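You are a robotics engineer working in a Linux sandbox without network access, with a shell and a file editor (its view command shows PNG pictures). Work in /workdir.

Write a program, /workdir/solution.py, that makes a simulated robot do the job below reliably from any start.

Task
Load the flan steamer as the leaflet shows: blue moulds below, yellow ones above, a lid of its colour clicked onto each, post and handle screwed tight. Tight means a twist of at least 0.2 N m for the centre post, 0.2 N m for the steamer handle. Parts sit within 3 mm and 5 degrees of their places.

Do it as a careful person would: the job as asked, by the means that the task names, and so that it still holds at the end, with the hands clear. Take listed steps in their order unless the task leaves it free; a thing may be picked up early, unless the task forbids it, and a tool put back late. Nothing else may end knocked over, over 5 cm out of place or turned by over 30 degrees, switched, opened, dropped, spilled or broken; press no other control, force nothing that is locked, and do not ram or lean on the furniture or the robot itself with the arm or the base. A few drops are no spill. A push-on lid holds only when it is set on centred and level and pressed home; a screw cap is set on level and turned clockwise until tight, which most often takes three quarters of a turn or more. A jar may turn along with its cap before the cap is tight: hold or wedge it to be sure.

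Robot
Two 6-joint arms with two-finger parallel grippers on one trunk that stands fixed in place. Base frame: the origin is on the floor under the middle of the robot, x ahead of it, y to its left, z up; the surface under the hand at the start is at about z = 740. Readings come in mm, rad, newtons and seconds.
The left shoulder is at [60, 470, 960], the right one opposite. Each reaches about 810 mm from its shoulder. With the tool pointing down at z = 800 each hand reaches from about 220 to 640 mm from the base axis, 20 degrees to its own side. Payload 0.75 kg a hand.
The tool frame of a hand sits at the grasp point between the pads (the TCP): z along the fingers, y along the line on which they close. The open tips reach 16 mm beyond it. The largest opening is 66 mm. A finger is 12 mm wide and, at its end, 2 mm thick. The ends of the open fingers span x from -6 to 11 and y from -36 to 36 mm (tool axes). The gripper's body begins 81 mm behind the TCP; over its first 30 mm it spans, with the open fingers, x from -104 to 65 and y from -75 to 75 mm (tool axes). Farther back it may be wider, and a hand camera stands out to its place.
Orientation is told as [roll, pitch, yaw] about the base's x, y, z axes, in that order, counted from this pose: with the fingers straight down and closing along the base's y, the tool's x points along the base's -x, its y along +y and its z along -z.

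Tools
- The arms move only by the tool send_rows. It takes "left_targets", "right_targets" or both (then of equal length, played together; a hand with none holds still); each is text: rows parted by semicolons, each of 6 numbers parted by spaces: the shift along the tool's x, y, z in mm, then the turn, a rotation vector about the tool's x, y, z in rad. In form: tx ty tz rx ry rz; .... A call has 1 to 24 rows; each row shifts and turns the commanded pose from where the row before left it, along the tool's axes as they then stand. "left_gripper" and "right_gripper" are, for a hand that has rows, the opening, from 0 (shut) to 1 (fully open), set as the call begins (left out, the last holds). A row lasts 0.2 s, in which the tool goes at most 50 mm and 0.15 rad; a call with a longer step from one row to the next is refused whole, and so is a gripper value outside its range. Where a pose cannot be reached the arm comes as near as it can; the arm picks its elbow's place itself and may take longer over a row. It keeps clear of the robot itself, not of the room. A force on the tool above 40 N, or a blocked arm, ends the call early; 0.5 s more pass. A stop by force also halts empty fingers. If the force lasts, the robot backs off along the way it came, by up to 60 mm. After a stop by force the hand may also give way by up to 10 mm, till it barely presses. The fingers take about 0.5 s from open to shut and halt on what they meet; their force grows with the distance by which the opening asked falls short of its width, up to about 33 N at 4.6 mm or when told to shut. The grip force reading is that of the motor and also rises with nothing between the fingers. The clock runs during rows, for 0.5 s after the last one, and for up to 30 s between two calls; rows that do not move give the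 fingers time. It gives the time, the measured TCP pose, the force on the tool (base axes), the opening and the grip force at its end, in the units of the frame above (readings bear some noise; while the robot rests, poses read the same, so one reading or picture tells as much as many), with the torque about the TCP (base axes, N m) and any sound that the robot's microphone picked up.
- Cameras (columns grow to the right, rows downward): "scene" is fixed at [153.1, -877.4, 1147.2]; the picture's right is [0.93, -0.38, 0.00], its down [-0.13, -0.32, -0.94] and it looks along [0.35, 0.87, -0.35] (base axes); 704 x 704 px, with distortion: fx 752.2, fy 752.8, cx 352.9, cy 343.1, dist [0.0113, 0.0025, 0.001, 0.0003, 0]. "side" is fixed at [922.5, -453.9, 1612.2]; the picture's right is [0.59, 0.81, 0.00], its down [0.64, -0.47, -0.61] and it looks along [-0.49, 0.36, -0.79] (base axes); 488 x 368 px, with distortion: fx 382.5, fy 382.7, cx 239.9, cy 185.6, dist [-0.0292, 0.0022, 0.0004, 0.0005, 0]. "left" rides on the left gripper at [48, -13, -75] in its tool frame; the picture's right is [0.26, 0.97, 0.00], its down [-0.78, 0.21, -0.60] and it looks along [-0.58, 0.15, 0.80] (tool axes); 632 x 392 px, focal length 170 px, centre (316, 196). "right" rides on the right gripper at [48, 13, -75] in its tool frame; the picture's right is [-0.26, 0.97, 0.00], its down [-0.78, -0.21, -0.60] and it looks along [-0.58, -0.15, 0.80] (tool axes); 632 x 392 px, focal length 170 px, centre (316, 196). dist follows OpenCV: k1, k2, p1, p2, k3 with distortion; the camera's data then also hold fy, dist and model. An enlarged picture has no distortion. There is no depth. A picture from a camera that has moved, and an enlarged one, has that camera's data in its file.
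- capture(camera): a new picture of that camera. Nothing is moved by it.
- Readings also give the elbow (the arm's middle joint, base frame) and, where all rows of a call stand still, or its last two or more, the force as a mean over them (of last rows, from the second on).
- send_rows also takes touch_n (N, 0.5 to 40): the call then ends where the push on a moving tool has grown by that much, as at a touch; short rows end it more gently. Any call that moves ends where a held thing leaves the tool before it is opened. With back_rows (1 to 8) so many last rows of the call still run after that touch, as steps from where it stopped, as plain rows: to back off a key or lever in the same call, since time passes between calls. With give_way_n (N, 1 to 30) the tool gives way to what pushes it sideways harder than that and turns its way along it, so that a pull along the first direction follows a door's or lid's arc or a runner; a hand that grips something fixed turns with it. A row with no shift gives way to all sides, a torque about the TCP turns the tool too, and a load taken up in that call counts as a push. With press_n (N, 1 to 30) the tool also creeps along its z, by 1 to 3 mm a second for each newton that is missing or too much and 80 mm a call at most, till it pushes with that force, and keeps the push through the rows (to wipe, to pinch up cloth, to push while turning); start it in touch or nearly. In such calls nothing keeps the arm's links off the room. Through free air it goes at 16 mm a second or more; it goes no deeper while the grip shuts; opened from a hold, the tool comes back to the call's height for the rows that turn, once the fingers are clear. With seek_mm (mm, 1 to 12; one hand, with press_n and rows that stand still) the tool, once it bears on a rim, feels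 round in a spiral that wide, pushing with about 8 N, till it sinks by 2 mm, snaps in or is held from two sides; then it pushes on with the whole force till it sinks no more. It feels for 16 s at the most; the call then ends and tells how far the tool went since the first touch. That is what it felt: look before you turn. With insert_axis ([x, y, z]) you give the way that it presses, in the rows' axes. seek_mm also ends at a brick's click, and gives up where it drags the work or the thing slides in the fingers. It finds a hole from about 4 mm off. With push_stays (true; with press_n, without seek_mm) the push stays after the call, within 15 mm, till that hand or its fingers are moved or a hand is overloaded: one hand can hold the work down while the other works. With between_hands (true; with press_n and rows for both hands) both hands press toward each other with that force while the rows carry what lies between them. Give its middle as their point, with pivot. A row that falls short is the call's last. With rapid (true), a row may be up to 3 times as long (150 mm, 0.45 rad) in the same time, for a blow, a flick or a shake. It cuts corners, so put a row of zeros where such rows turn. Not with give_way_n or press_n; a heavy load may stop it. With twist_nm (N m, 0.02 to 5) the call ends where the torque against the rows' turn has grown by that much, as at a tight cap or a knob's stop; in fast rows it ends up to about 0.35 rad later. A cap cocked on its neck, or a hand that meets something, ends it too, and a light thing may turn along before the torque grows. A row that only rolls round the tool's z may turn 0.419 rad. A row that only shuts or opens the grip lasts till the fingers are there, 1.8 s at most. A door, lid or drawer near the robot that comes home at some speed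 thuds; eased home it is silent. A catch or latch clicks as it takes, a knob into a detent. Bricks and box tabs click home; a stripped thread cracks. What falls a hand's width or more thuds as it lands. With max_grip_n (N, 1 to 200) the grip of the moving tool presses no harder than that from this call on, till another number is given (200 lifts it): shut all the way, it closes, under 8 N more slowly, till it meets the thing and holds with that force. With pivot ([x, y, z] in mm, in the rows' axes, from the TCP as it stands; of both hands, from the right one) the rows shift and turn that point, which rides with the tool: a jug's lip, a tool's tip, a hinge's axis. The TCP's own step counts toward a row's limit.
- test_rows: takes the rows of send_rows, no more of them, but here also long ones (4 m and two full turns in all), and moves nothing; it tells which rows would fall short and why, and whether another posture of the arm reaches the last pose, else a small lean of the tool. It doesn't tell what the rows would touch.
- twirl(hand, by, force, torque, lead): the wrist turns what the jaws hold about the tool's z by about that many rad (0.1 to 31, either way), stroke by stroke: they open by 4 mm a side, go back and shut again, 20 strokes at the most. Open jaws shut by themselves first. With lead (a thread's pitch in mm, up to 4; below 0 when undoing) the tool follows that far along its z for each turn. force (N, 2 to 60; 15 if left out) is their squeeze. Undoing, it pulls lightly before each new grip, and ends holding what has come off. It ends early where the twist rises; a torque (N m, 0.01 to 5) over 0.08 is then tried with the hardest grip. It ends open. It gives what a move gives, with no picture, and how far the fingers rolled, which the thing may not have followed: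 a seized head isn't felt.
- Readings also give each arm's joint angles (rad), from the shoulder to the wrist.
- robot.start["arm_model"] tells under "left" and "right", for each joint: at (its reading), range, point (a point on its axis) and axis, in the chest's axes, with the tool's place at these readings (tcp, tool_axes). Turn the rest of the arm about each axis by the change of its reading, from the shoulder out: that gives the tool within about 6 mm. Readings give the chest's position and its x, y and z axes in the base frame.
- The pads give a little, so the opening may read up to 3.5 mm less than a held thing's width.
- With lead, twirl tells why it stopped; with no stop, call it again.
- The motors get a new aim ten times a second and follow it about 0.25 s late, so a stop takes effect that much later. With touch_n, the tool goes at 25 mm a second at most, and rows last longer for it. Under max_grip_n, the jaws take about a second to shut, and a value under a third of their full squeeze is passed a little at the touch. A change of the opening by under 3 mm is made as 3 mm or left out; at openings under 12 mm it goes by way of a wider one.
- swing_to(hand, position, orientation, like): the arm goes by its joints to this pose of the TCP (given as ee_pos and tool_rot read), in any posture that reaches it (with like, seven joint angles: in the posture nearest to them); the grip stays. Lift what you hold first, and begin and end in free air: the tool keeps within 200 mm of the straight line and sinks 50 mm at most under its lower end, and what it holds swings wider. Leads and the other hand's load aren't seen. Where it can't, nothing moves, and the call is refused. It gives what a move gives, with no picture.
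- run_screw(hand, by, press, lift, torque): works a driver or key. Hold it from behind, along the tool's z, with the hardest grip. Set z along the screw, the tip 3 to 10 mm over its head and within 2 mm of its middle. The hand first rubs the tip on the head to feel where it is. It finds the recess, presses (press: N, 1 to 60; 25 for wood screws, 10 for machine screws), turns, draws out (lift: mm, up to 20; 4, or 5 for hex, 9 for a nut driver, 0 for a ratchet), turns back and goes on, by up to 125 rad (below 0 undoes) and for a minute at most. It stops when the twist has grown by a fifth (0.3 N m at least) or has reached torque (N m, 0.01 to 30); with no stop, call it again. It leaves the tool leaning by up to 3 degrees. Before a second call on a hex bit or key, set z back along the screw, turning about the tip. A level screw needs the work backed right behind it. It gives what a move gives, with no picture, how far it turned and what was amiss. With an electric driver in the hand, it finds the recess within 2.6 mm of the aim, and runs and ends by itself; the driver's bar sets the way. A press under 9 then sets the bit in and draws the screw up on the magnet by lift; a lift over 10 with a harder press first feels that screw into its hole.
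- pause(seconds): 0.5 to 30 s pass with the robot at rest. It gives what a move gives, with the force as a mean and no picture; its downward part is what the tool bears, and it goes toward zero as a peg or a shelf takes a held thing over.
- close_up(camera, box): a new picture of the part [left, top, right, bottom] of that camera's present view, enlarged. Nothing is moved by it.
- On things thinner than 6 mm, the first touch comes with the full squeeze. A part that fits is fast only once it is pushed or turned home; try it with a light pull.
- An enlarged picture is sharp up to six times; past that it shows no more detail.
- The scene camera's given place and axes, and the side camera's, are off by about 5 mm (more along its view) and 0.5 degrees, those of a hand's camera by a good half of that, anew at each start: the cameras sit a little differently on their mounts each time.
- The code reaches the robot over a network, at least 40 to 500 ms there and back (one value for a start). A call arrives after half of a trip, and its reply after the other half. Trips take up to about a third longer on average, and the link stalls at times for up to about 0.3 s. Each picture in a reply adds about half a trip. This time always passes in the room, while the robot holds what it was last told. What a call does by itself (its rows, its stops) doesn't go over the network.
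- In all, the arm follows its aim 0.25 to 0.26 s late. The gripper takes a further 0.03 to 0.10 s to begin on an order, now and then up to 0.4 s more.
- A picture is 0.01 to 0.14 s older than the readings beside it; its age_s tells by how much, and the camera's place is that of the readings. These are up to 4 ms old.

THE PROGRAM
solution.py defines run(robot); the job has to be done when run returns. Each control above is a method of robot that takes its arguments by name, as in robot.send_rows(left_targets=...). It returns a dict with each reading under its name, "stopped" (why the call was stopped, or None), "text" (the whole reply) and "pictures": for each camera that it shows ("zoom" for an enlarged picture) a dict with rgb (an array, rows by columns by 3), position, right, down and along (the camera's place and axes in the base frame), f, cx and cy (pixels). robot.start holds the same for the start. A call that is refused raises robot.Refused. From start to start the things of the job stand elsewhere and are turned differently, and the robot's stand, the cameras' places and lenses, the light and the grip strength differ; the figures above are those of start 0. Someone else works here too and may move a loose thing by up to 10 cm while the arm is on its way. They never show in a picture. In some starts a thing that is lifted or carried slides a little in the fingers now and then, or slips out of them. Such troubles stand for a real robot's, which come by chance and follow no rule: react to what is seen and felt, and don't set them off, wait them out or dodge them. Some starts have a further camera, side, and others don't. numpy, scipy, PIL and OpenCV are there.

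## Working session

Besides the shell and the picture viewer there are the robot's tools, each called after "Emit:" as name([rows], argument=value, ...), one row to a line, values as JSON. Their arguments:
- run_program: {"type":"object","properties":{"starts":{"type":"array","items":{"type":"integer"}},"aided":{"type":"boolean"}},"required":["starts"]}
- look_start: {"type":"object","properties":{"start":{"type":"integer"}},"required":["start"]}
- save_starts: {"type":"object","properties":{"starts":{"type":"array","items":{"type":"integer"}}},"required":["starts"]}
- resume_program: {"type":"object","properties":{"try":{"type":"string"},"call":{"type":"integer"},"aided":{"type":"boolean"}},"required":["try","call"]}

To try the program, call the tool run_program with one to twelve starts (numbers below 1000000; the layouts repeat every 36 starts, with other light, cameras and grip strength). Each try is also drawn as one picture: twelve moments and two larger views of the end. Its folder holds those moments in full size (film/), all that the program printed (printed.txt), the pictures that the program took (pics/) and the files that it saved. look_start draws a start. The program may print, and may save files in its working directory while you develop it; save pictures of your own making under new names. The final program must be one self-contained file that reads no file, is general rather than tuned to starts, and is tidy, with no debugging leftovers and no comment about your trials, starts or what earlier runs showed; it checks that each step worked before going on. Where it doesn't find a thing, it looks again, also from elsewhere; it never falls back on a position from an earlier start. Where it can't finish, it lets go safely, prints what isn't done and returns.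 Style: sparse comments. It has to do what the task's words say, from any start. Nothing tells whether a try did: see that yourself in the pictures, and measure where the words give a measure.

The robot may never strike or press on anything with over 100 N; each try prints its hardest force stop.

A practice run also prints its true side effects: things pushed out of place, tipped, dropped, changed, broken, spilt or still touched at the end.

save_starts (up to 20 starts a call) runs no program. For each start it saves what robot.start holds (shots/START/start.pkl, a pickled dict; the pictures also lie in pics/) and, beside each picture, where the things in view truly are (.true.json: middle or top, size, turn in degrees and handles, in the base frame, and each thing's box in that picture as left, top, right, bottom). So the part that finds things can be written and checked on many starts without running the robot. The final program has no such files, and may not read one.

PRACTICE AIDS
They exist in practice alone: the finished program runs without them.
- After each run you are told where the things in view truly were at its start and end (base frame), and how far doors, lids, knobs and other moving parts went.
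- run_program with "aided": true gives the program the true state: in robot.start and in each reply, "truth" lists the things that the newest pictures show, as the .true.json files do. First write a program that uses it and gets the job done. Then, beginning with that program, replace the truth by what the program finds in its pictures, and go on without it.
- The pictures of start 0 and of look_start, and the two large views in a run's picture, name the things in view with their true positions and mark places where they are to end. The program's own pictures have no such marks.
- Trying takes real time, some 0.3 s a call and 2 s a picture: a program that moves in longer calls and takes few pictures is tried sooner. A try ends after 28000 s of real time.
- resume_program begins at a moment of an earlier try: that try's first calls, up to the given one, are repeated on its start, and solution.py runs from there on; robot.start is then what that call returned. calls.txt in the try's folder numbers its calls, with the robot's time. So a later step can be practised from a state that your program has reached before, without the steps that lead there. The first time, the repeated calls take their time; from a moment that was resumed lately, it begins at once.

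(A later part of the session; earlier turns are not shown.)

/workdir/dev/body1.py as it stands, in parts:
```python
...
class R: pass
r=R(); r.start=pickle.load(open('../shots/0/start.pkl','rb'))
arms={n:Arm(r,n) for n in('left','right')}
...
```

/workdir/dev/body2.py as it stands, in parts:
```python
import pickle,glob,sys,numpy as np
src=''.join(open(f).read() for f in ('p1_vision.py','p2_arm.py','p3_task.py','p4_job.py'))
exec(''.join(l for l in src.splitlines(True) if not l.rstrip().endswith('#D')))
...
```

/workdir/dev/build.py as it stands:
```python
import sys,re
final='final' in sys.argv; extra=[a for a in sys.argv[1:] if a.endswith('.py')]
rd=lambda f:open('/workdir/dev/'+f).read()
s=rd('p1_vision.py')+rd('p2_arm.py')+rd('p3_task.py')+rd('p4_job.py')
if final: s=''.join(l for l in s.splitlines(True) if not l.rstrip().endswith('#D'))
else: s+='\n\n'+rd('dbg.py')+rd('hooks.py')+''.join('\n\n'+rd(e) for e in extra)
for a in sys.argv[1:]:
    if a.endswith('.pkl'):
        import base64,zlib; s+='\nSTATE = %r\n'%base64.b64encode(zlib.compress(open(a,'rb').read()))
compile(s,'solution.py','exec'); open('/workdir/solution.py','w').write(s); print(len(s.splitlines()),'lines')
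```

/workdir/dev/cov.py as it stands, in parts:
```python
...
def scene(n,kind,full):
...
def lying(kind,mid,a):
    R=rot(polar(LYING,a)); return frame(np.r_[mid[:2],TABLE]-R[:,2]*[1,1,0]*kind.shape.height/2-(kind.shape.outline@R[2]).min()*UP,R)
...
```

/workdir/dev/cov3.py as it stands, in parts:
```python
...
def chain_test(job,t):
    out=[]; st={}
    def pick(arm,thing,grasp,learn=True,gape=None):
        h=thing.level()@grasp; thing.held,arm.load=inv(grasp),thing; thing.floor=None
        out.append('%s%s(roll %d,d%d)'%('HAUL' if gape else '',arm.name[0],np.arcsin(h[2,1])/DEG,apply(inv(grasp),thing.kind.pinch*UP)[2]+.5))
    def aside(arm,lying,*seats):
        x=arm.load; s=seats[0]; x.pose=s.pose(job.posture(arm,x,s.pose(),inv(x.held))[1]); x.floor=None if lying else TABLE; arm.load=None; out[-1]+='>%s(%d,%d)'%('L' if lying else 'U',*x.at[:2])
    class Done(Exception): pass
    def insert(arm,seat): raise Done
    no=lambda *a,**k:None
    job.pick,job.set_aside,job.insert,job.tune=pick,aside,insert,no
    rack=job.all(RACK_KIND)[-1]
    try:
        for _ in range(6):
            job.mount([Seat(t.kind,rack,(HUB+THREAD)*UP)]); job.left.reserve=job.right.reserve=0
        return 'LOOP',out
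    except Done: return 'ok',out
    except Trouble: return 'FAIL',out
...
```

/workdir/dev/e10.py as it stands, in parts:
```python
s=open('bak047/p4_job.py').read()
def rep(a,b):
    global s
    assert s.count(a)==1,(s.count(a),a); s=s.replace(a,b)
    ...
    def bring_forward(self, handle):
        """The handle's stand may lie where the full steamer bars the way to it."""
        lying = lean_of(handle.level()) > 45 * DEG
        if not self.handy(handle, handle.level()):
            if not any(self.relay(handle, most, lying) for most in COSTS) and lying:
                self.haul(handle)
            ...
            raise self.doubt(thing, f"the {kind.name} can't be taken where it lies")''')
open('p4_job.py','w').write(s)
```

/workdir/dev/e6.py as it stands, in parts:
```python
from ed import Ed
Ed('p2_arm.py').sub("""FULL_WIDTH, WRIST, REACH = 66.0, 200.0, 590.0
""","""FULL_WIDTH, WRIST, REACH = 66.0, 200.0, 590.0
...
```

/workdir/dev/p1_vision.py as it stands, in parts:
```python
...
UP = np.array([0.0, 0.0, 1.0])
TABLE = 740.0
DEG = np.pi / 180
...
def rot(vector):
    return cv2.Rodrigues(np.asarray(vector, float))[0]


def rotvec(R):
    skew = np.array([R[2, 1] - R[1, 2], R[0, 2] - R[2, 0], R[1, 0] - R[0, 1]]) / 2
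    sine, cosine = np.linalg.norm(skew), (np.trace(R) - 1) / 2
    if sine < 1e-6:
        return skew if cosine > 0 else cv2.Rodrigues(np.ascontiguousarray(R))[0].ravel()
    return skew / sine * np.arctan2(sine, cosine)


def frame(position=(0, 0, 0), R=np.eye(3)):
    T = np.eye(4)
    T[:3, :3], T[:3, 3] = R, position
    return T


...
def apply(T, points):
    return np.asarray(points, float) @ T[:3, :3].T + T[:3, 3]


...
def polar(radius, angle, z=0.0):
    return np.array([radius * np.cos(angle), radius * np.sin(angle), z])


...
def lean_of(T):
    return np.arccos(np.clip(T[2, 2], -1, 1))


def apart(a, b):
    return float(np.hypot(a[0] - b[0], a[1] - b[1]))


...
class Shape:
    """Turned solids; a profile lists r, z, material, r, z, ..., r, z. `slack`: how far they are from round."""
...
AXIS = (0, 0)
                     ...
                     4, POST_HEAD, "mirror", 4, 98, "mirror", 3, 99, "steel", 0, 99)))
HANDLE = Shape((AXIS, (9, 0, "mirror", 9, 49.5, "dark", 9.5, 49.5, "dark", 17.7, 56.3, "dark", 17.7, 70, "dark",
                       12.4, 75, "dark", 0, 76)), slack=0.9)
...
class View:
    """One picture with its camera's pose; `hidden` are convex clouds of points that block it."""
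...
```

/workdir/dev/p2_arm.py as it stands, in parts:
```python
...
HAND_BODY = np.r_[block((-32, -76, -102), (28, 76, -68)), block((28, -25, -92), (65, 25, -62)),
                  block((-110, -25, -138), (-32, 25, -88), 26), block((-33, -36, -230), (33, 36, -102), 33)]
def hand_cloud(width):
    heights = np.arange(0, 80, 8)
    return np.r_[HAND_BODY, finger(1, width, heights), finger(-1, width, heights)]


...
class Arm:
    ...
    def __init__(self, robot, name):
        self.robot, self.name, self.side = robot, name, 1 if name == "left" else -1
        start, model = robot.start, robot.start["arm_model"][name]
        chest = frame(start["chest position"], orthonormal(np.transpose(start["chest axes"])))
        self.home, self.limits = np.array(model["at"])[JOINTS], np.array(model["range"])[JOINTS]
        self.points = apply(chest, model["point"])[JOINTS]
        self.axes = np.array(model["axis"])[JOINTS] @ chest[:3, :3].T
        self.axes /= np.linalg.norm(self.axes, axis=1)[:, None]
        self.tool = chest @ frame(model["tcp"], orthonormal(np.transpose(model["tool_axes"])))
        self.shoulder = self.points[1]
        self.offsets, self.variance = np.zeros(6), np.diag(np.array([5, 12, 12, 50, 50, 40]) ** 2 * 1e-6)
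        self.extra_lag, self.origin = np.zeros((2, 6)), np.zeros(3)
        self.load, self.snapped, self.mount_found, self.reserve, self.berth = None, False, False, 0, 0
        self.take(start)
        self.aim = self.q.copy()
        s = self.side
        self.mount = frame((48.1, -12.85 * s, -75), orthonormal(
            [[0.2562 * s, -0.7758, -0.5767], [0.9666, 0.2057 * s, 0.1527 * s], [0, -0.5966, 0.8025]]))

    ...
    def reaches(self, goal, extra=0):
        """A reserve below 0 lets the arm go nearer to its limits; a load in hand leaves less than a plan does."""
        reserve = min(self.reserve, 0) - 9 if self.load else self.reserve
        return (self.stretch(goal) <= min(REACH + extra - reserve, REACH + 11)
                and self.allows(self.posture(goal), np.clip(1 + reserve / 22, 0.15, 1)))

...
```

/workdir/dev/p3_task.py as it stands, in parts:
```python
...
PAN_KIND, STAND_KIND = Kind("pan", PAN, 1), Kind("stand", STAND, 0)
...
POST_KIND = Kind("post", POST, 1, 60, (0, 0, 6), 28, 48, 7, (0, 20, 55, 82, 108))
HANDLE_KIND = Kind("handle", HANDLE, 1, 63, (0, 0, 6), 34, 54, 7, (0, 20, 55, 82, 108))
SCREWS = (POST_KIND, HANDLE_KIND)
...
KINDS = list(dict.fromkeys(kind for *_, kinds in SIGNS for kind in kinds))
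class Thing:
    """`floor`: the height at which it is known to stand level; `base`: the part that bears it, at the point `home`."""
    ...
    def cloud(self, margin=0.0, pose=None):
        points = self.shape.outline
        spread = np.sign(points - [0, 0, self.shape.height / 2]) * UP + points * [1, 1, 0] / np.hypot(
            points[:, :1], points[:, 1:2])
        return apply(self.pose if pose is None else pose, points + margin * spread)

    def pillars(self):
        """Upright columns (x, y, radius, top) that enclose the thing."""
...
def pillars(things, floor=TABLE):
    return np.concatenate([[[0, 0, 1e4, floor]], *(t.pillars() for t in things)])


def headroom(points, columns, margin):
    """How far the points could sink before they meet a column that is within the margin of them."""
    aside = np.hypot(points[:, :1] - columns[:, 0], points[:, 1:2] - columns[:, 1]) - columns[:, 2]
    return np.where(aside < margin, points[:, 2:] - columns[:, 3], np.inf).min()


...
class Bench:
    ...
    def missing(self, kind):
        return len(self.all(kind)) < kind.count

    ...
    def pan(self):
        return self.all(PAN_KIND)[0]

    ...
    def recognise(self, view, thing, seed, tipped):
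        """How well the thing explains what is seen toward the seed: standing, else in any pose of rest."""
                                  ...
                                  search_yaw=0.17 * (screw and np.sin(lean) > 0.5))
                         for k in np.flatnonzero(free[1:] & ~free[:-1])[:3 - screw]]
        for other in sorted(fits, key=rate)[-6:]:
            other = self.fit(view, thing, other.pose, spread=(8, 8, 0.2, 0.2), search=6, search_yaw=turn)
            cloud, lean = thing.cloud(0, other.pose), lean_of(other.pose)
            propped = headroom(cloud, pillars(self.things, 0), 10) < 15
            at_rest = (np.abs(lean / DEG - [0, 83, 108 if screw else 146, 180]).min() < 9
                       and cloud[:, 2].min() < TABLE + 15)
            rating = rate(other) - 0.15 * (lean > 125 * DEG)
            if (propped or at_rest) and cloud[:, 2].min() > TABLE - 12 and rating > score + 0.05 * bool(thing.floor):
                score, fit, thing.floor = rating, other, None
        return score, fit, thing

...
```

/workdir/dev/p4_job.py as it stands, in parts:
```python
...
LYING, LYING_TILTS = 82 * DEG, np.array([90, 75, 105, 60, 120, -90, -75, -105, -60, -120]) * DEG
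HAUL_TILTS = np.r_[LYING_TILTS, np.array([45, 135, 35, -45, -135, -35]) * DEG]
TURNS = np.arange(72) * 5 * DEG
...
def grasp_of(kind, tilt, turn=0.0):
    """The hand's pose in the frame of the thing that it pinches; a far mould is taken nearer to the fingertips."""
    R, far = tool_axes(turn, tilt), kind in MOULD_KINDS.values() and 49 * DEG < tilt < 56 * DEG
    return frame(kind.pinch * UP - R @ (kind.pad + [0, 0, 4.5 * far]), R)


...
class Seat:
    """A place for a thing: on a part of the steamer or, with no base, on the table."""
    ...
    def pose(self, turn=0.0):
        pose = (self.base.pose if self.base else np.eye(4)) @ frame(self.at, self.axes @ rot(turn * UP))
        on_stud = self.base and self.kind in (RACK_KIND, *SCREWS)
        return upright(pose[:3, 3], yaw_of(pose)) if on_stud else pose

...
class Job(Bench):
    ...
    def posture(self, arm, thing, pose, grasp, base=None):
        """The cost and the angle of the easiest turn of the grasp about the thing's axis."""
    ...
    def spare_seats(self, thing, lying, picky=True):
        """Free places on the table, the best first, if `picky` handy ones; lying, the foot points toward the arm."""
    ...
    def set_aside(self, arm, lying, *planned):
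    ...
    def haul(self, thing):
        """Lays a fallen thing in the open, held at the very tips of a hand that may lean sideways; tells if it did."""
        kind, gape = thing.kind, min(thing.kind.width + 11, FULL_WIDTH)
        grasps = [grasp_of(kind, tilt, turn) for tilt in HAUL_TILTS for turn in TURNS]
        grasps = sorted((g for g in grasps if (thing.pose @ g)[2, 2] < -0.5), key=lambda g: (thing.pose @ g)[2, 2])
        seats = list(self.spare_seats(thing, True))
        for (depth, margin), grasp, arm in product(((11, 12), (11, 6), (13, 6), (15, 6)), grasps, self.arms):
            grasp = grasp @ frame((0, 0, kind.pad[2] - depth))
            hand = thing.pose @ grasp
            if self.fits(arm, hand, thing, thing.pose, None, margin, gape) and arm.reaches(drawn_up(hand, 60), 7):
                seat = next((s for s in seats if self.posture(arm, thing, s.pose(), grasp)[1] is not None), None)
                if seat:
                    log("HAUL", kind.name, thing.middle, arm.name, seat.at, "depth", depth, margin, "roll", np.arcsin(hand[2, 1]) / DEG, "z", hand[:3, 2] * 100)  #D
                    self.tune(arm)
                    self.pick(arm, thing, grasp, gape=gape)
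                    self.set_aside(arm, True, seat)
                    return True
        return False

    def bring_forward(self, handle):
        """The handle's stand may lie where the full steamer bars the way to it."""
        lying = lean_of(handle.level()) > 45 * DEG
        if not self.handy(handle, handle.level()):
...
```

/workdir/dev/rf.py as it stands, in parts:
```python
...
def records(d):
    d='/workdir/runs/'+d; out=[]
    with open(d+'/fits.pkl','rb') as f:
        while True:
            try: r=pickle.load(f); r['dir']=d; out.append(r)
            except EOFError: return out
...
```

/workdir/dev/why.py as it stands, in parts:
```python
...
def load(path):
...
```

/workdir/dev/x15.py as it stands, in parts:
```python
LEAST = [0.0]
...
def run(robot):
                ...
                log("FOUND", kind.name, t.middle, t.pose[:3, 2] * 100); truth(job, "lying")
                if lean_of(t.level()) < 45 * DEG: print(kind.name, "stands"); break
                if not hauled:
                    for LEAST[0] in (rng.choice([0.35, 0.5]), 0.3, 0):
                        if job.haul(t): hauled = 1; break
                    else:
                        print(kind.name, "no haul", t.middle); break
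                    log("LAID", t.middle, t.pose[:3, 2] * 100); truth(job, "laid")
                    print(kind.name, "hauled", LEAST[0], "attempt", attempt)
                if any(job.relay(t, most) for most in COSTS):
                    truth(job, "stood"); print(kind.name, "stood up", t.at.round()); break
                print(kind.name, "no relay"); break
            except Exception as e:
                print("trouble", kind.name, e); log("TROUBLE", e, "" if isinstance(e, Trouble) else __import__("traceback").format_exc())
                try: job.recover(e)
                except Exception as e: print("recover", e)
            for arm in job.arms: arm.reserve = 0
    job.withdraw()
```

View /workdir/m.png

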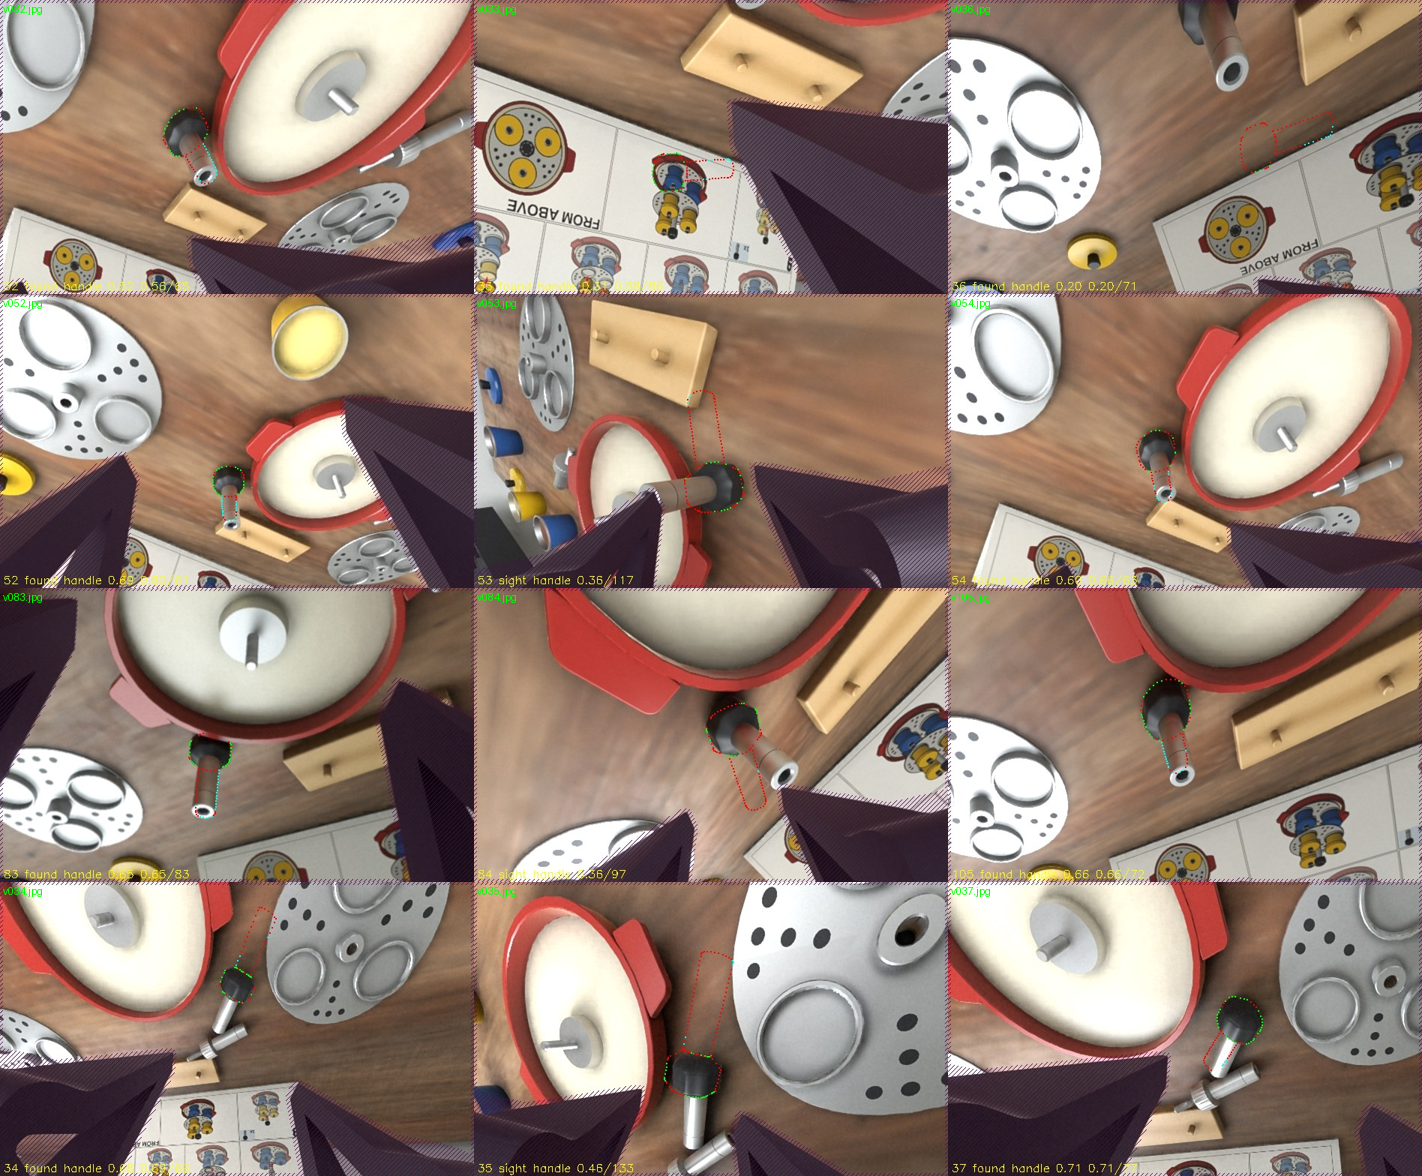

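```bash
cd /workdir/dev; cat > ud.py <<'E'
import sys,json,glob,pickle,time
from PIL import Image
mode=sys.argv[1]
for f in ('p1_vision.py','p2_arm.py','p3_task.py','p4_job.py'):
    s=open(f).read()
    if 'u' in mode:
        s=s.replace('(0, 0, 6), 34, 54, 7, (0, 20, 55, 82, 108))','(0, 0, 6), 34, 54, 7, (0, 20, 55, 82, 108, 180))').replace("0.15 * (lean > 125 * DEG)","0.15 * (lean > 125 * DEG and not screw)")
    if 'f' in mode:
        s=s.replace('HANDLE = Shape((AXIS, (9, 0, "mirror"','HANDLE = Shape((AXIS, (0, 0, "dark", 4.4, 0, "steel", 9, 0, "mirror"')
    exec(s)
log=record=show=mark=lambda *a,**k:None
np.set_printoptions(linewidth=200,suppress=True,precision=1)
def fits(d):
    out=[]
    with open(d+'/fits.pkl','rb') as f:
        while True:
            try: out.append(pickle.load(f))
            except EOFError: return out
def views(d):
    J={}
    for p in glob.glob(d+'/pics/*_zoom.json'):
        if 'true' in p: continue
        j=json.load(open(p)); J[(tuple(np.round(j['position'],1)),round(j['f'],1),round(j['cx'],1))]=(p,j)
    return J
class R: pass
r=R(); r.start=pickle.load(open('../shots/0/start.pkl','rb'))
KS={k.name:k for k in [PAN_KIND,STAND_KIND,*KINDS]}
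for n,vs in ((7,(5,32,38,52,54,83,95,105,142,179,197)),(3,(8,34,36,37)),(5,None),(11,None),(13,None),(1,None),(9,None),(15,None)):
    d=f'../runs/048_start{n}'; J=views(d); F=fits(d)
    for e in F:
        if not e['name'].startswith('found handle') or (e['n'] not in vs if vs else float(e['name'].split()[-1])<0.55): continue
        s=e['src']; p,j=J[(tuple(np.round(s[0],1)),round(s[1],1),round(s[2],1))]; j=dict(j,rgb=np.array(Image.open(p.replace('.json','.png')).convert('RGB')))
        v=View(j,e['args'][3],e['hidden']); job=Job(r); job.things=[Thing(KS[k],P) for k,P in e['others']]
        knob=apply(e['pose'],63*UP); eye=v.pose[:3,3]; seed=eye+(knob-eye)*(TABLE+78-eye[2])/(knob[2]-eye[2])
        sc,f,t=job.recognise(v,Thing(HANDLE_KIND,np.eye(4)),seed,True)
        print(n,e['n'],'was',e['name'][-4:],e['pose'][:3,2]*100,'now %.2f'%sc,f.pose[:3,2]*100,apply(f.pose,63*UP),f.count,flush=True)
E
(python ud.py u > /tmp/c0.txt 2>&1 & python ud.py uf > /tmp/c1.txt 2>&1; wait); cat /tmp/c0.txt; echo; cat /tmp/c1.txt
```

```text
7 5 was 0.86 [ -1.2  -0.9 100. ] now 0.86 [ -1.2  -0.9 100. ] [571.7  41.6 818.4] 62
7 32 was 0.52 [-42.9 -89.9   8.6] now 0.83 [   0.3    0.8 -100. ] [503.5 -25.5 753.5] 92
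7 38 was 0.51 [-63.8 -74.1  20.9] now 0.96 [  -2.    -2.1 -100. ] [505.7 -24.4 747.3] 73
7 52 was 0.69 [-80.2 -59.8   0.5] now 0.87 [   0.2   -0.  -100. ] [504.6 -25.  753.5] 86
7 54 was 0.60 [-72.4 -66.9  16.8] now 0.93 [  -1.    -1.2 -100. ] [505.5 -23.9 749.4] 85
7 83 was 0.65 [-68.6  63.2 -35.9] now 0.82 [  -0.1   -0.6 -100. ] [499.7 -31.4 753.6] 107
7 95 was 0.62 [-86.8 -48.9   8. ] now 0.90 [  -1.    -0.7 -100. ] [505.1 -25.7 749.4] 107
7 105 was 0.66 [-97.2  13.3  19.5] now 0.79 [  -0.4    0.3 -100. ] [503.9 -26.7 751.3] 109
7 142 was 0.72 [-80.  -59.9   2.2] now 0.87 [  -0.1   -0.4 -100. ] [503.3 -26.7 751.3] 116
7 179 was 0.69 [-80.8 -58.9   2.3] now 0.88 [   0.2   -0.2 -100. ] [503.5 -28.5 752.6] 121
7 197 was 0.68 [  5.  -93.9 -34.2] now 0.87 [  -0.4    0.6 -100. ] [503.6 -29.1 753.4] 83
3 8 was 0.85 [  0.3   0.1 100. ] now 0.85 [  0.3   0.  100. ] [643.1  90.8 818.5] 103
3 34 was 0.68 [ 77.8 -58.1  24.1] now 0.71 [-81.2  58.    6.7] [523.6 253.5 755.1] 53
3 36 was 0.60 [-71.6  65.5  24.3] now 0.62 [-79.3  56.2  23.6] [523.6 253.2 753.7] 51
3 37 was 0.71 [-71.7  65.6  23.6] now 0.75 [-83.5  50.2  22.6] [522.7 254.5 756.9] 70
5 5 was 0.93 [ -0.7  -1.1 100. ] now 0.93 [ -0.7  -1.2 100. ] [595.3  18.  818.3] 80
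5 44 was 0.92 [ 22.6 -96.7  11.7] now 0.94 [ 22.9 -96.7  11.1] [488.  249.8 759.3] 85
11 5 was 0.81 [ -0.8  -0.9 100. ] now 0.83 [ -0.8  -1.  100. ] [594.3   9.2 818. ] 75
11 30 was 0.77 [ 53.8 -83.9   8.3] now 0.79 [ 52.9 -84.1  11.1] [556.3 215.7 754.2] 82
13 5 was 0.86 [  0.3  -0.1 100. ] now 0.86 [  0.3  -0.1 100. ] [637.5  71.3 819.1] 106
13 39 was 0.93 [97.9 14.1 14.9] now 0.93 [97.9 14.  14.7] [581.2 202.6 758.9] 83
1 6 was 0.77 [  1.   0. 100.] now 0.76 [  1.1   0.  100. ] [644.4 187.3 815.8] 97
1 40 was 0.96 [  8.  -98.6  14.5] now 0.95 [  7.7 -98.5  15.2] [520.  277.3 759.3] 73
9 5 was 0.85 [  0.3  -0.3 100. ] now 0.85 [  0.3  -0.3 100. ] [647.9   9.4 817.2] 114
9 42 was 0.88 [ 58.7 -80.3  10.2] now 0.87 [ 58.4 -80.1  12.8] [599.6  77.9 752.1] 76
15 29 was 0.81 [  0.5   0.5 100. ] now 0.82 [  0.6   0.5 100. ] [576.2   5.1 817.5] 114
15 51 was 0.95 [ 46.5 -87.1  15.8] now 0.98 [ 46.7 -87.2  15. ] [571.2 198.2 758.7] 89

7 5 was 0.86 [ -1.2  -0.9 100. ] now 0.86 [ -1.2  -0.9 100. ] [571.7  41.6 818.4] 62
7 32 was 0.52 [-42.9 -89.9   8.6] now 0.87 [   0.5    1.6 -100. ] [502.9 -26.5 755.2] 112
7 38 was 0.51 [-63.8 -74.1  20.9] now 0.96 [  -0.6   -0.1 -100. ] [504.8 -25.3 750. ] 91
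7 52 was 0.69 [-80.2 -59.8   0.5] now 0.92 [  -0.3   -0.2 -100. ] [505.7 -24.1 751.9] 107
7 54 was 0.60 [-72.4 -66.9  16.8] now 0.94 [   0.     0.2 -100. ] [504.6 -24.8 751.7] 105
7 83 was 0.65 [-68.6  63.2 -35.9] now 0.86 [  -0.7    0.2 -100. ] [499.7 -31.4 753.5] 129
7 95 was 0.62 [-86.8 -48.9   8. ] now 0.91 [   0.2    0.3 -100. ] [504.1 -26.3 751.3] 126
7 105 was 0.66 [-97.2  13.3  19.5] now 0.77 [  -0.1    0.5 -100. ] [504.  -26.7 751.2] 130
7 142 was 0.72 [-80.  -59.9   2.2] now 0.91 [  -0.1   -0.2 -100. ] [503.4 -26.6 751.1] 138
7 179 was 0.69 [-80.8 -58.9   2.3] now 0.91 [   0.1    0.  -100. ] [503.6 -28.3 752.3] 143
7 197 was 0.68 [  5.  -93.9 -34.2] now 0.87 [  -0.5    1.  -100. ] [503.7 -29.6 753.8] 90
3 8 was 0.85 [  0.3   0.1 100. ] now 0.85 [  0.3   0.  100. ] [643.1  90.8 818.5] 103
3 34 was 0.68 [ 77.8 -58.1  24.1] now 0.71 [-81.2  58.    6.7] [523.6 253.5 755.1] 53
3 36 was 0.60 [-71.6  65.5  24.3] now 0.62 [-79.3  56.2  23.6] [523.6 253.2 753.7] 51
3 37 was 0.71 [-71.7  65.6  23.6] now 0.75 [-83.5  50.2  22.6] [522.7 254.5 756.9] 70
5 5 was 0.93 [ -0.7  -1.1 100. ] now 0.93 [ -0.7  -1.2 100. ] [595.3  18.  818.3] 80
5 44 was 0.92 [ 22.6 -96.7  11.7] now 0.94 [ 23.  -96.7  10.7] [487.9 249.8 759.5] 87
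11 5 was 0.81 [ -0.8  -0.9 100. ] now 0.83 [ -0.8  -1.  100. ] [594.3   9.2 818. ] 75
11 30 was 0.77 [ 53.8 -83.9   8.3] now 0.66 [ 50.6 -84.1  19.2] [553.5 217.  761.9] 99
13 5 was 0.86 [  0.3  -0.1 100. ] now 0.86 [  0.3  -0.1 100. ] [637.5  71.3 819.1] 106
13 39 was 0.93 [97.9 14.1 14.9] now 0.90 [98.4 13.2 12.2] [580.7 202.5 759.1] 81
1 6 was 0.77 [  1.   0. 100.] now 0.76 [  1.1   0.  100. ] [644.4 187.3 815.8] 97
1 40 was 0.96 [  8.  -98.6  14.5] now 0.96 [  8.9 -98.9  11.5] [520.2 277.6 759. ] 75
9 5 was 0.85 [  0.3  -0.3 100. ] now 0.85 [  0.3  -0.3 100. ] [647.9   9.4 817.2] 114
9 42 was 0.88 [ 58.7 -80.3  10.2] now 0.76 [ 57.3 -79.6  19.4] [598.   79.6 758. ] 97
15 29 was 0.81 [  0.5   0.5 100. ] now 0.82 [  0.6   0.5 100. ] [576.2   5.1 817.5] 114
15 51 was 0.95 [ 46.5 -87.1  15.8] now 0.95 [ 46.6 -87.1  15.2] [571.1 198.3 759.3] 90
```

```bash
cd /workdir/dev; cat >> e10.py <<'E'
s=open('bak047/p3_task.py').read()
rep('(0, 0, 6), 34, 54, 7, (0, 20, 55, 82, 108))','(0, 0, 6), 34, 54, 7, (0, 20, 55, 82, 108, 180))')
rep("0.15 * (lean > 125 * DEG)","0.15 * (lean > 125 * DEG and not screw)")
open('p3_task.py','w').write(s)
E
python e10.py; cat > cov4.py <<'E'
import sys
exec(open('cov3.py').read().rsplit("if __name__",1)[0])
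if sys.argv[1]=='a':
  for full in (0,1):
    for d in ((0,0),(4,-3),(-3,3),(0,-8)):
        job,_=scene(26,HANDLE_KIND,full); z=np.array([-0.76,-0.64,0.14]); a=np.arctan2(z[1],z[0])+np.pi/2
        t=Thing(HANDLE_KIND,lying(HANDLE_KIND,np.array([570,28,0])+38*z+[*d,0],a)); job.things.append(t); t0=time.time()
        if not full:
            job.pick=lambda arm,th,g,learn=True,gape=None: print('  pick',arm.name,gape,np.arcsin((th.pose@g)[2,1])/DEG,(th.pose@g)[:3,2]*100); job.set_aside=lambda arm,l,s: print('  to',l,s.at); job.tune=lambda a:None
            job.bring_forward(t); print(full,d,'%.0fs'%(time.time()-t0),flush=True)
        else: print(full,d,chain_test(job,t),flush=True)
else:
  rng=np.random.default_rng(0); k=0
  while k<14:
    job,src=scene(int(rng.integers(20)),HANDLE_KIND,1); mid=src+(job.pan.at-src)*rng.random()+np.r_[rng.normal(0,70,2),0]
    t=Thing(HANDLE_KIND,frame([*mid[:2],TABLE+76],rot(polar(179*DEG,rng.random()*6.3))))
    if headroom(t.cloud(),pillars(job.things)[1:],0)>0:
        job.things.append(t); k+=1; t0=time.time(); print(mid[:2],round(apart(mid,job.pan.at)),chain_test(job,t),'%.0fs'%(time.time()-t0),flush=True)
E
(timeout 280 python cov4.py a > /tmp/c0.txt 2>&1 & timeout 280 python cov4.py b > /tmp/c1.txt 2>&1; wait); cat /tmp/c0.txt; echo; cat /tmp/c1.txt
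```

```text
  pick right 45 -39.632954857700454 [ -5.1  68.6 -72.6]
  to True [ 321.4 -207.6  749.1]
0 (0, 0) 7s
  pick right 45 -39.632954857700454 [ -5.1  68.6 -72.6]
  to True [ 321.4 -207.6  749.1]
0 (4, -3) 18s
0 (-3, 3) 7s
  pick right 45 -34.709941977235786 [ -1.7  63.6 -77.1]
  to True [ 321.4 -207.6  749.1]
0 (0, -8) 16s
1 (0, 0) ('ok', ['HAULr(roll 29,d13)>L(321,-207)', 'r(roll 0,d6)>U(324,-164)', 'l(roll 0,d6)'])
1 (4, -3) ('ok', ['HAULr(roll 24,d11)>L(321,-207)', 'r(roll 0,d6)>U(324,-164)', 'l(roll 0,d6)'])
1 (-3, 3) ('ok', ['HAULr(roll 29,d15)>L(321,-207)', 'r(roll 0,d6)>U(324,-164)', 'l(roll 0,d6)'])
1 (0, -8) ('ok', ['HAULr(roll 24,d11)>L(321,-207)', 'r(roll 0,d6)>U(324,-164)', 'l(roll 0,d6)'])

[547.  142.2] 124 ('FAIL', []) 29s
[472.2 -98. ] 181 ('FAIL', []) 74s
[550.2 272.1] 144 ('FAIL', []) 52s
[557.1  64. ] 118 ('FAIL', []) 6s
[511.2 178.5] 122 ('FAIL', []) 58s
```

```bash
cd /workdir/dev; cat > cov5.py <<'E'
import sys
exec(open('cov3.py').read().rsplit("if __name__",1)[0])
job,src=scene(5,HANDLE_KIND,1)
for at in ((472,-98),(550,272)):
    t=Thing(HANDLE_KIND,frame([*at,TABLE+76],rot(polar(179*DEG,1)))); job.things.append(t)
    seats=list(job.spare_seats(t,True)); print(len(seats))
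    for arm in job.arms:
        arm.reserve=-16
        for tilt in (120,125,135,145,-135):
            gs=[grasp_of(t.kind,tilt*DEG,turn)@frame((0,0,-5)) for turn in TURNS]
            ok=[g for g in gs if job.fits(arm,t.pose@g,t,t.pose,None,6,45)]
            n=sum(job.posture(arm,t,s.pose(),gs[0])[1] is not None for s in seats[:12])
            h=t.pose@gs[0]; body=apply(h,HAND_BODY); fingers=apply(h,hand_cloud(45)[len(HAND_BODY):])
            print(at,arm.name,tilt,len(ok),n,'own',headroom(body,pillars([t]),6),'fingers',headroom(fingers,pillars([]),2),'reach',sum(arm.reaches(t.pose@g) for g in gs))
    job.things.pop()
E
python cov5.py
```

```text
41
(472, -98) left 120 0 0 own -30.915155360159474 fingers 9.09547276575131 reach 4
(472, -98) left 125 0 0 own -18.426204411589424 fingers 8.793419217115684 reach 9
(472, -98) left 135 0 0 own 7.167195772447712 fingers 8.282282430505006 reach 12
(472, -98) left 145 0 0 own 12.977455339354151 fingers 7.907648479749696 reach 8
(472, -98) left -135 0 0 own 16.9968077119089 fingers 3.337442574134684 reach 13
(472, -98) right 120 0 0 own -30.915155360159474 fingers 9.09547276575131 reach 15
(472, -98) right 125 0 0 own -18.426204411589424 fingers 8.793419217115684 reach 18
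(472, -98) right 135 16 0 own 7.167195772447712 fingers 8.282282430505006 reach 28
(472, -98) right 145 26 0 own 12.977455339354151 fingers 7.907648479749696 reach 35
(472, -98) right -135 20 0 own 16.9968077119089 fingers 3.337442574134684 reach 28
31
(550, 272) left 120 0 0 own -30.915155360159474 fingers 9.09547276575131 reach 18
(550, 272) left 125 0 0 own -18.426204411589424 fingers 8.793419217115684 reach 21
(550, 272) left 135 11 0 own 7.167195772447712 fingers 8.282282430505006 reach 29
(550, 272) left 145 26 0 own 12.977455339354151 fingers 7.907648479749696 reach 40
(550, 272) left -135 18 0 own 16.9968077119089 fingers 3.337442574134684 reach 29
(550, 272) right 120 0 0 own -30.915155360159474 fingers 9.09547276575131 reach 0
(550, 272) right 125 0 0 own -18.426204411589424 fingers 8.793419217115684 reach 0
(550, 272) right 135 0 0 own 7.167195772447712 fingers 8.282282430505006 reach 0
(550, 272) right 145 0 0 own 12.977455339354151 fingers 7.907648479749696 reach 0
(550, 272) right -135 0 0 own 16.9968077119089 fingers 3.337442574134684 reach 0
```

```bash
cd /workdir/dev; python - <<'E'
s=open('e10.py').read()
s=s.replace("np.array([45, 135, 35, -45, -135, -35])","np.array([45, 135, 35, 145, -45, -135, -35, -145])")
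s=s.replace('''        seats = list(self.spare_seats(thing, True))
''','''        inverted = lean_of(thing.pose) > 150 * DEG  # it is tipped over part of the way and falls the rest
        seats = [seat.tipped(30 * DEG * inverted) for seat in self.spare_seats(thing, True)]
''')
s=s.replace('''                    self.set_aside(arm, True, seat)
                    return True
        return False

    def bring_forward''','''                    self.set_aside(arm, True, seat)
                    if inverted and thing in self.things:
                        self.forget(thing)
                    return True
        return False

    def bring_forward''')
s=s.replace('''open('p4_job.py','w').write(s)''','''rep("""    def root(self):
""",\'\'\'    def tipped(self, angle):
        """The seat of a lying thing, with its foot raised by this angle."""
        R = rot(rotvec(self.axes) * (1 + angle / LYING))
        return Seat(self.kind, None, self.at + (self.axes - R)[:, 2] * self.kind.pinch, R)

    def root(self):
\'\'\')
open('p4_job.py','w').write(s)''')
open('e10.py','w').write(s)
s=open('cov3.py').read()
s=s.replace("job.pick,job.set_aside,job.insert,job.tune=pick,aside,insert,no","""job.pick,job.set_aside,job.insert,job.tune=pick,aside,insert,no
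    def forget(x): x.pose=lying(x.kind,x.middle,np.arctan2(x.pose[1,2],x.pose[0,2])+np.pi/2)
    job.forget=forget""")
open('cov3.py','w').write(s)
s=open('x15.py').read()
s=s.replace("""                    print(kind.name, "hauled", LEAST[0], "attempt", attempt)
""","""                    print(kind.name, "hauled", LEAST[0], "attempt", attempt)
                    if job.missing(kind): continue
""")
open('x15.py','w').write(s)
E
python e10.py; diff bak047/p4_job.py p4_job.py; timeout 150 python cov4.py b; python build.py x15.py
```

```text
6a7
> HAUL_TILTS = np.r_[LYING_TILTS, np.array([45, 135, 35, 145, -45, -135, -35, -145]) * DEG]
22a24,29
> def drawn_up(hand, height):
>     """The hand raised by this height, square to the line on which the fingers close."""
>     way = UP - hand[2, 1] * hand[:3, 1]
>     return frame(way * height / way[2]) @ hand
> 
> 
37a45,49
>     def tipped(self, angle):
>         """The seat of a lying thing, with its foot raised by this angle."""
>         R = rot(rotvec(self.axes) * (1 + angle / LYING))
>         return Seat(self.kind, None, self.at + (self.axes - R)[:, 2] * self.kind.pinch, R)
> 
61c73
<     def fits(self, arm, hand, thing, pose, base, margin):
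---
>     def fits(self, arm, hand, thing, pose, base, margin, gape=None):
67c79
<         fingers = apply(hand, hand_cloud(kind.gape)[len(HAND_BODY):])
---
>         fingers = apply(hand, hand_cloud(gape or kind.gape)[len(HAND_BODY):])
136,137c148
<     def take_hold(self, arm, thing, grasp, look):
<         kind = thing.kind
---
>     def take_hold(self, arm, thing, grasp, look, gape=None):
139c150
<         self.travel(arm, raised(thing.level() @ grasp, clear + 30), kind.gape)
---
>         self.travel(arm, drawn_up(thing.level() @ grasp, clear + 30), gape or thing.kind.gape)
144c155
<             arm.move(raised(thing.pose @ grasp, clear), pace=20)
---
>             arm.move(drawn_up(thing.pose @ grasp, clear), pace=20)
146c157
<             if apart(apply(arm.hand, TIP), apply(thing.pose @ grasp, TIP)) < 2.5:
---
>             if apart(apply(arm.hand, TIP), apply(drawn_up(thing.pose @ grasp, clear), TIP)) < 2.5:
159,160c170,171
<     def pick(self, arm, thing, grasp, learn=True):
<         self.take_hold(arm, thing, grasp, lambda search: self.sight(arm, thing, search, learn))
---
>     def pick(self, arm, thing, grasp, learn=True, gape=None):
>         self.take_hold(arm, thing, grasp, lambda search: self.sight(arm, thing, search, learn), gape)
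266a278,299
>     def haul(self, thing):
>         """Lays a fallen thing in the open, held at the very tips of a hand that may lean sideways; tells if it did."""
>         kind, gape = thing.kind, min(thing.kind.width + 11, FULL_WIDTH)
>         grasps = [grasp_of(kind, tilt, turn) for tilt in HAUL_TILTS for turn in TURNS]
>         grasps = sorted((g for g in grasps if (thing.pose @ g)[2, 2] < -0.5), key=lambda g: (thing.pose @ g)[2, 2])
>         inverted = lean_of(thing.pose) > 150 * DEG  # it is tipped over part of the way and falls the rest
>         seats = [seat.tipped(30 * DEG * inverted) for seat in self.spare_seats(thing, True)]
>         for (depth, margin), grasp, arm in product(((11, 12), (11, 6), (13, 6), (15, 6)), grasps, self.arms):
>             grasp = grasp @ frame((0, 0, kind.pad[2] - depth))
>             hand = thing.pose @ grasp
>             if self.fits(arm, hand, thing, thing.pose, None, margin, gape) and arm.reaches(drawn_up(hand, 60), 7):
>                 seat = next((s for s in seats if self.posture(arm, thing, s.pose(), grasp)[1] is not None), None)
>                 if seat:
>                     log("HAUL", kind.name, thing.middle, arm.name, seat.at, "depth", depth, margin, "roll", np.arcsin(hand[2, 1]) / DEG, "z", hand[:3, 2] * 100)  #D
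>                     self.tune(arm)
>                     self.pick(arm, thing, grasp, gape=gape)
>                     self.set_aside(arm, True, seat)
>                     if inverted and thing in self.things:
>                         self.forget(thing)
>                     return True
>         return False
> 
269,270c302,305
<         if handle.floor and not self.handy(handle, handle.level()):
<             any(self.relay(handle, most) for most in COSTS)
---
>         lying = lean_of(handle.level()) > 45 * DEG
>         if not self.handy(handle, handle.level()):
>             if not any(self.relay(handle, most, lying) for most in COSTS) and lying:
>                 self.haul(handle)
294a330,331
>             if lean > 45 * DEG and LYING in kind.leans and self.haul(thing):
>                 return
[547.  142.2] 124 ('ok', ['HAULl(roll 0,d11)>L(412,344)', 'l(roll 0,d6)>U(480,346)', 'l(roll 0,d6)']) 77s
[472.2 -98. ] 181 ('ok', ['HAULr(roll 0,d11)>L(368,-259)', 'r(roll 0,d6)>U(372,-128)', 'l(roll 0,d6)']) 62s
2097 lines
```

Emit:
save_starts(starts=[206])

```text
shots/206: start.pkl, pics/000_scene.true.json, pics/000_right.true.json, pics/000_left.true.json, pics/000_side.true.json
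```

Emit:
run_program(starts=[7,2,4,6], aided=true)

```text
start 7: the program ran to its end; ended at 182 s after 138 calls; force stops 0; side effects: none; picture: runs/050_start7/film.png
truly, at the start (base frame, mm): steamer pan middle [440.0, 80.0, 764.0], turned -90.0 degrees; flan rack middle [544.0, 306.0, 750.0], turned -92.0 degrees; flan mould middle [326.0, 236.0, 762.0], turned -101.0 degrees; flan mould middle [297.0, -156.0, 762.0], turned -21.0 degrees; flan mould middle [393.0, 450.0, 762.0], turned -111.0 degrees; flan rack middle [507.0, -202.0, 750.0], turned -1.0 degrees; flan mould middle [341.0, -70.0, 762.0], turned -90.0 degrees; flan mould middle [308.0, 357.0, 762.0], turned -103.0 degrees; flan mould middle [327.0, -245.0, 762.0], turned -88.0 degrees; flan lid middle [381.0, -391.0, 752.0], turned -87.0 degrees; flan lid middle [471.0, 545.0, 752.0], turned 0.0 degrees; flan lid middle [600.0, -406.0, 752.0], turned 150.0 degrees; centre post middle [591.0, 135.0, 803.0], turned -93.0 degrees; flan lid middle [299.0, 472.0, 752.0], turned -166.0 degrees; flan lid middle [646.0, -231.0, 752.0], turned -91.0 degrees; flan lid middle [735.0, 406.0, 752.0], turned -118.0 degrees
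truly, at the end (base frame, mm): steamer pan middle [440.0, 80.0, 764.0], turned -90.0 degrees; flan rack middle [544.0, 306.0, 750.0], turned -92.0 degrees; flan mould middle [326.0, 236.0, 762.0], turned -101.0 degrees; flan mould middle [297.0, -156.0, 762.0], turned -21.0 degrees; flan mould middle [393.0, 450.0, 762.0], turned -111.0 degrees; flan rack middle [507.0, -202.0, 750.0], turned -1.0 degrees; flan mould middle [341.0, -70.0, 762.0], turned -90.0 degrees; flan mould middle [308.0, 357.0, 762.0], turned -103.0 degrees; flan mould middle [327.0, -245.0, 762.0], turned -88.0 degrees; flan lid middle [381.0, -391.0, 752.0], turned -87.0 degrees; flan lid middle [471.0, 545.0, 752.0], turned 0.0 degrees; flan lid middle [600.0, -406.0, 752.0], turned 150.0 degrees; centre post middle [429.0, 219.0, 755.0], turned 65.0 degrees; flan lid middle [299.0, 472.0, 752.0], turned -166.0 degrees; flan lid middle [646.0, -231.0, 752.0], turned -91.0 degrees; flan lid middle [735.0, 406.0, 752.0], turned -118.0 degrees
post no haul [421.4 207.7 754.2]
handle hauled 0.5 attempt 0
handle stood up [301.  -7. 741.]

start 2: the program ran to its end; ended at 150 s after 99 calls; force stops 0; side effects: none; picture: runs/050_start2/film.png
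truly, at the start (base frame, mm): steamer pan middle [440.0, 80.0, 764.0], turned -90.0 degrees; flan rack middle [533.0, 325.0, 750.0], turned -74.0 degrees; flan mould middle [312.0, 240.0, 762.0], turned -87.0 degrees; flan mould middle [347.0, -200.0, 762.0], turned -56.0 degrees; flan mould middle [332.0, 604.0, 762.0], turned 165.0 degrees; flan rack middle [540.0, -144.0, 750.0], turned -5.0 degrees; flan mould middle [324.0, -104.0, 762.0], turned -117.0 degrees; flan mould middle [362.0, 359.0, 762.0], turned -67.0 degrees; flan mould middle [399.0, -289.0, 762.0], turned 97.0 degrees; flan lid middle [302.0, -398.0, 752.0], turned 108.0 degrees; flan lid middle [448.0, 557.0, 752.0], turned 78.0 degrees; flan lid middle [747.0, -294.0, 752.0], turned -40.0 degrees; centre post middle [594.0, 104.0, 803.0], turned -81.0 degrees; flan lid middle [302.0, 482.0, 752.0], turned -95.0 degrees; flan lid middle [500.0, -344.0, 752.0], turned -121.0 degrees; flan lid middle [572.0, 547.0, 752.0], turned -150.0 degrees
truly, at the end (base frame, mm): steamer pan middle [440.0, 80.0, 764.0], turned -90.0 degrees; flan rack middle [533.0, 325.0, 750.0], turned -74.0 degrees; flan mould middle [312.0, 240.0, 762.0], turned -87.0 degrees; flan mould middle [347.0, -200.0, 762.0], turned -56.0 degrees; flan mould middle [332.0, 604.0, 762.0], turned 165.0 degrees; flan rack middle [540.0, -144.0, 750.0], turned -5.0 degrees; flan mould middle [324.0, -104.0, 762.0], turned -117.0 degrees; flan mould middle [362.0, 359.0, 762.0], turned -67.0 degrees; flan mould middle [399.0, -289.0, 762.0], turned 97.0 degrees; flan lid middle [302.0, -398.0, 752.0], turned 108.0 degrees; flan lid middle [448.0, 557.0, 752.0], turned 78.0 degrees; flan lid middle [747.0, -294.0, 752.0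], turned -40.0 degrees; centre post middle [474.0, 216.0, 755.0], turned -108.0 degrees; flan lid middle [302.0, 482.0, 752.0], turned -95.0 degrees; flan lid middle [500.0, -344.0, 752.0], turned -121.0 degrees; flan lid middle [572.0, 547.0, 752.0], turned -150.0 degrees
post no haul [477.2 219.  754.3]
handle no haul [559.  181.2 754.7]

start 4: the program ran to its end; ended at 225 s after 127 calls; force stops 0; side effects: none; picture: runs/050_start4/film.png
truly, at the start (base frame, mm): steamer pan middle [440.0, 180.0, 764.0], turned -90.0 degrees; flan rack middle [489.0, 399.0, 750.0], turned -89.0 degrees; flan mould middle [300.0, 264.0, 762.0], turned -105.0 degrees; flan mould middle [321.0, -48.0, 762.0], turned -91.0 degrees; flan mould middle [326.0, 495.0, 762.0], turned -95.0 degrees; flan rack middle [478.0, -68.0, 750.0], turned 90.0 degrees; flan mould middle [299.0, 120.0, 762.0], turned -73.0 degrees; flan mould middle [296.0, 392.0, 762.0], turned -99.0 degrees; flan mould middle [344.0, -156.0, 762.0], turned -13.0 degrees; flan lid middle [351.0, -256.0, 752.0], turned -66.0 degrees; flan lid middle [593.0, 605.0, 752.0], turned 94.0 degrees; flan lid middle [686.0, -187.0, 752.0], turned 86.0 degrees; centre post middle [605.0, 208.0, 803.0], turned -96.0 degrees; flan lid middle [399.0, 660.0, 752.0], turned 148.0 degrees; flan lid middle [499.0, -237.0, 752.0], turned 16.0 degrees; flan lid middle [770.0, 425.0, 752.0], turned 87.0 degrees
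truly, at the end (base frame, mm): steamer pan middle [440.0, 180.0, 764.0], turned -90.0 degrees; flan rack middle [489.0, 399.0, 750.0], turned -89.0 degrees; flan mould middle [300.0, 264.0, 762.0], turned -105.0 degrees; flan mould middle [321.0, -48.0, 762.0], turned -91.0 degrees; flan mould middle [326.0, 495.0, 762.0], turned -95.0 degrees; flan rack middle [478.0, -68.0, 750.0], turned 90.0 degrees; flan mould middle [299.0, 120.0, 762.0], turned -73.0 degrees; flan mould middle [296.0, 392.0, 762.0], turned -99.0 degrees; flan mould middle [344.0, -156.0, 762.0], turned -13.0 degrees; flan lid middle [351.0, -256.0, 752.0], turned -66.0 degrees; flan lid middle [593.0, 605.0, 752.0], turned 94.0 degrees; flan lid middle [686.0, -187.0, 752.0], turned 86.0 degrees; centre post middle [519.0, 297.0, 755.0], turned 105.0 degrees; flan lid middle [399.0, 660.0, 752.0], turned 148.0 degrees; flan lid middle [499.0, -237.0, 752.0], turned 16.0 degrees; flan lid middle [770.0, 425.0, 752.0], turned 87.0 degrees
post no haul [510.1 289.4 754.4]
handle hauled 0.5 attempt 0
handle stood up [447. 561. 740.]

start 6: the program ran to its end; ended at 143 s after 107 calls; force stops 0; side effects: none; picture: runs/050_start6/film.png
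truly, at the start (base frame, mm): steamer pan middle [440.0, 80.0, 764.0], turned -90.0 degrees; flan rack middle [495.0, 319.0, 750.0], turned -65.0 degrees; flan mould middle [297.0, 142.0, 762.0], turned -99.0 degrees; flan mould middle [423.0, -96.0, 762.0], turned 3.0 degrees; flan mould middle [572.0, 498.0, 762.0], turned 72.0 degrees; flan rack middle [578.0, -163.0, 750.0], turned 165.0 degrees; flan mould middle [328.0, -124.0, 762.0], turned -87.0 degrees; flan mould middle [321.0, 353.0, 762.0], turned -66.0 degrees; flan mould middle [405.0, -277.0, 762.0], turned -169.0 degrees; flan lid middle [304.0, -332.0, 752.0], turned 25.0 degrees; flan lid middle [445.0, 548.0, 752.0], turned 109.0 degrees; flan lid middle [688.0, -328.0, 752.0], turned 159.0 degrees; centre post middle [583.0, 97.0, 803.0], turned -92.0 degrees; flan lid middle [348.0, 542.0, 752.0], turned -177.0 degrees; flan lid middle [507.0, -388.0, 752.0], turned -133.0 degrees; flan lid middle [667.0, 473.0, 752.0], turned -111.0 degrees
truly, at the end (base frame, mm): steamer pan middle [440.0, 80.0, 764.0], turned -90.0 degrees; flan rack middle [495.0, 319.0, 750.0], turned -65.0 degrees; flan mould middle [297.0, 142.0, 762.0], turned -99.0 degrees; flan mould middle [423.0, -96.0, 762.0], turned 3.0 degrees; flan mould middle [572.0, 498.0, 762.0], turned 72.0 degrees; flan rack middle [578.0, -163.0, 750.0], turned 165.0 degrees; flan mould middle [328.0, -124.0, 762.0], turned -87.0 degrees; flan mould middle [321.0, 353.0, 762.0], turned -66.0 degrees; flan mould middle [405.0, -277.0, 762.0], turned -169.0 degrees; flan lid middle [304.0, -332.0, 752.0], turned 25.0 degrees; flan lid middle [445.0, 548.0, 752.0], turned 109.0 degrees; flan lid middle [688.0, -328.0, 752.0],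 turned 159.0 degrees; centre post middle [302.0, 452.0, 755.0], turned -88.0 degrees; flan lid middle [348.0, 542.0, 752.0], turned -177.0 degrees; flan lid middle [507.0, -388.0, 752.0], turned -133.0 degrees; flan lid middle [667.0, 473.0, 752.0], turned -111.0 degrees
post hauled 0.35 attempt 0
post no relay
handle no haul [522.1 175.8 755.3]
```

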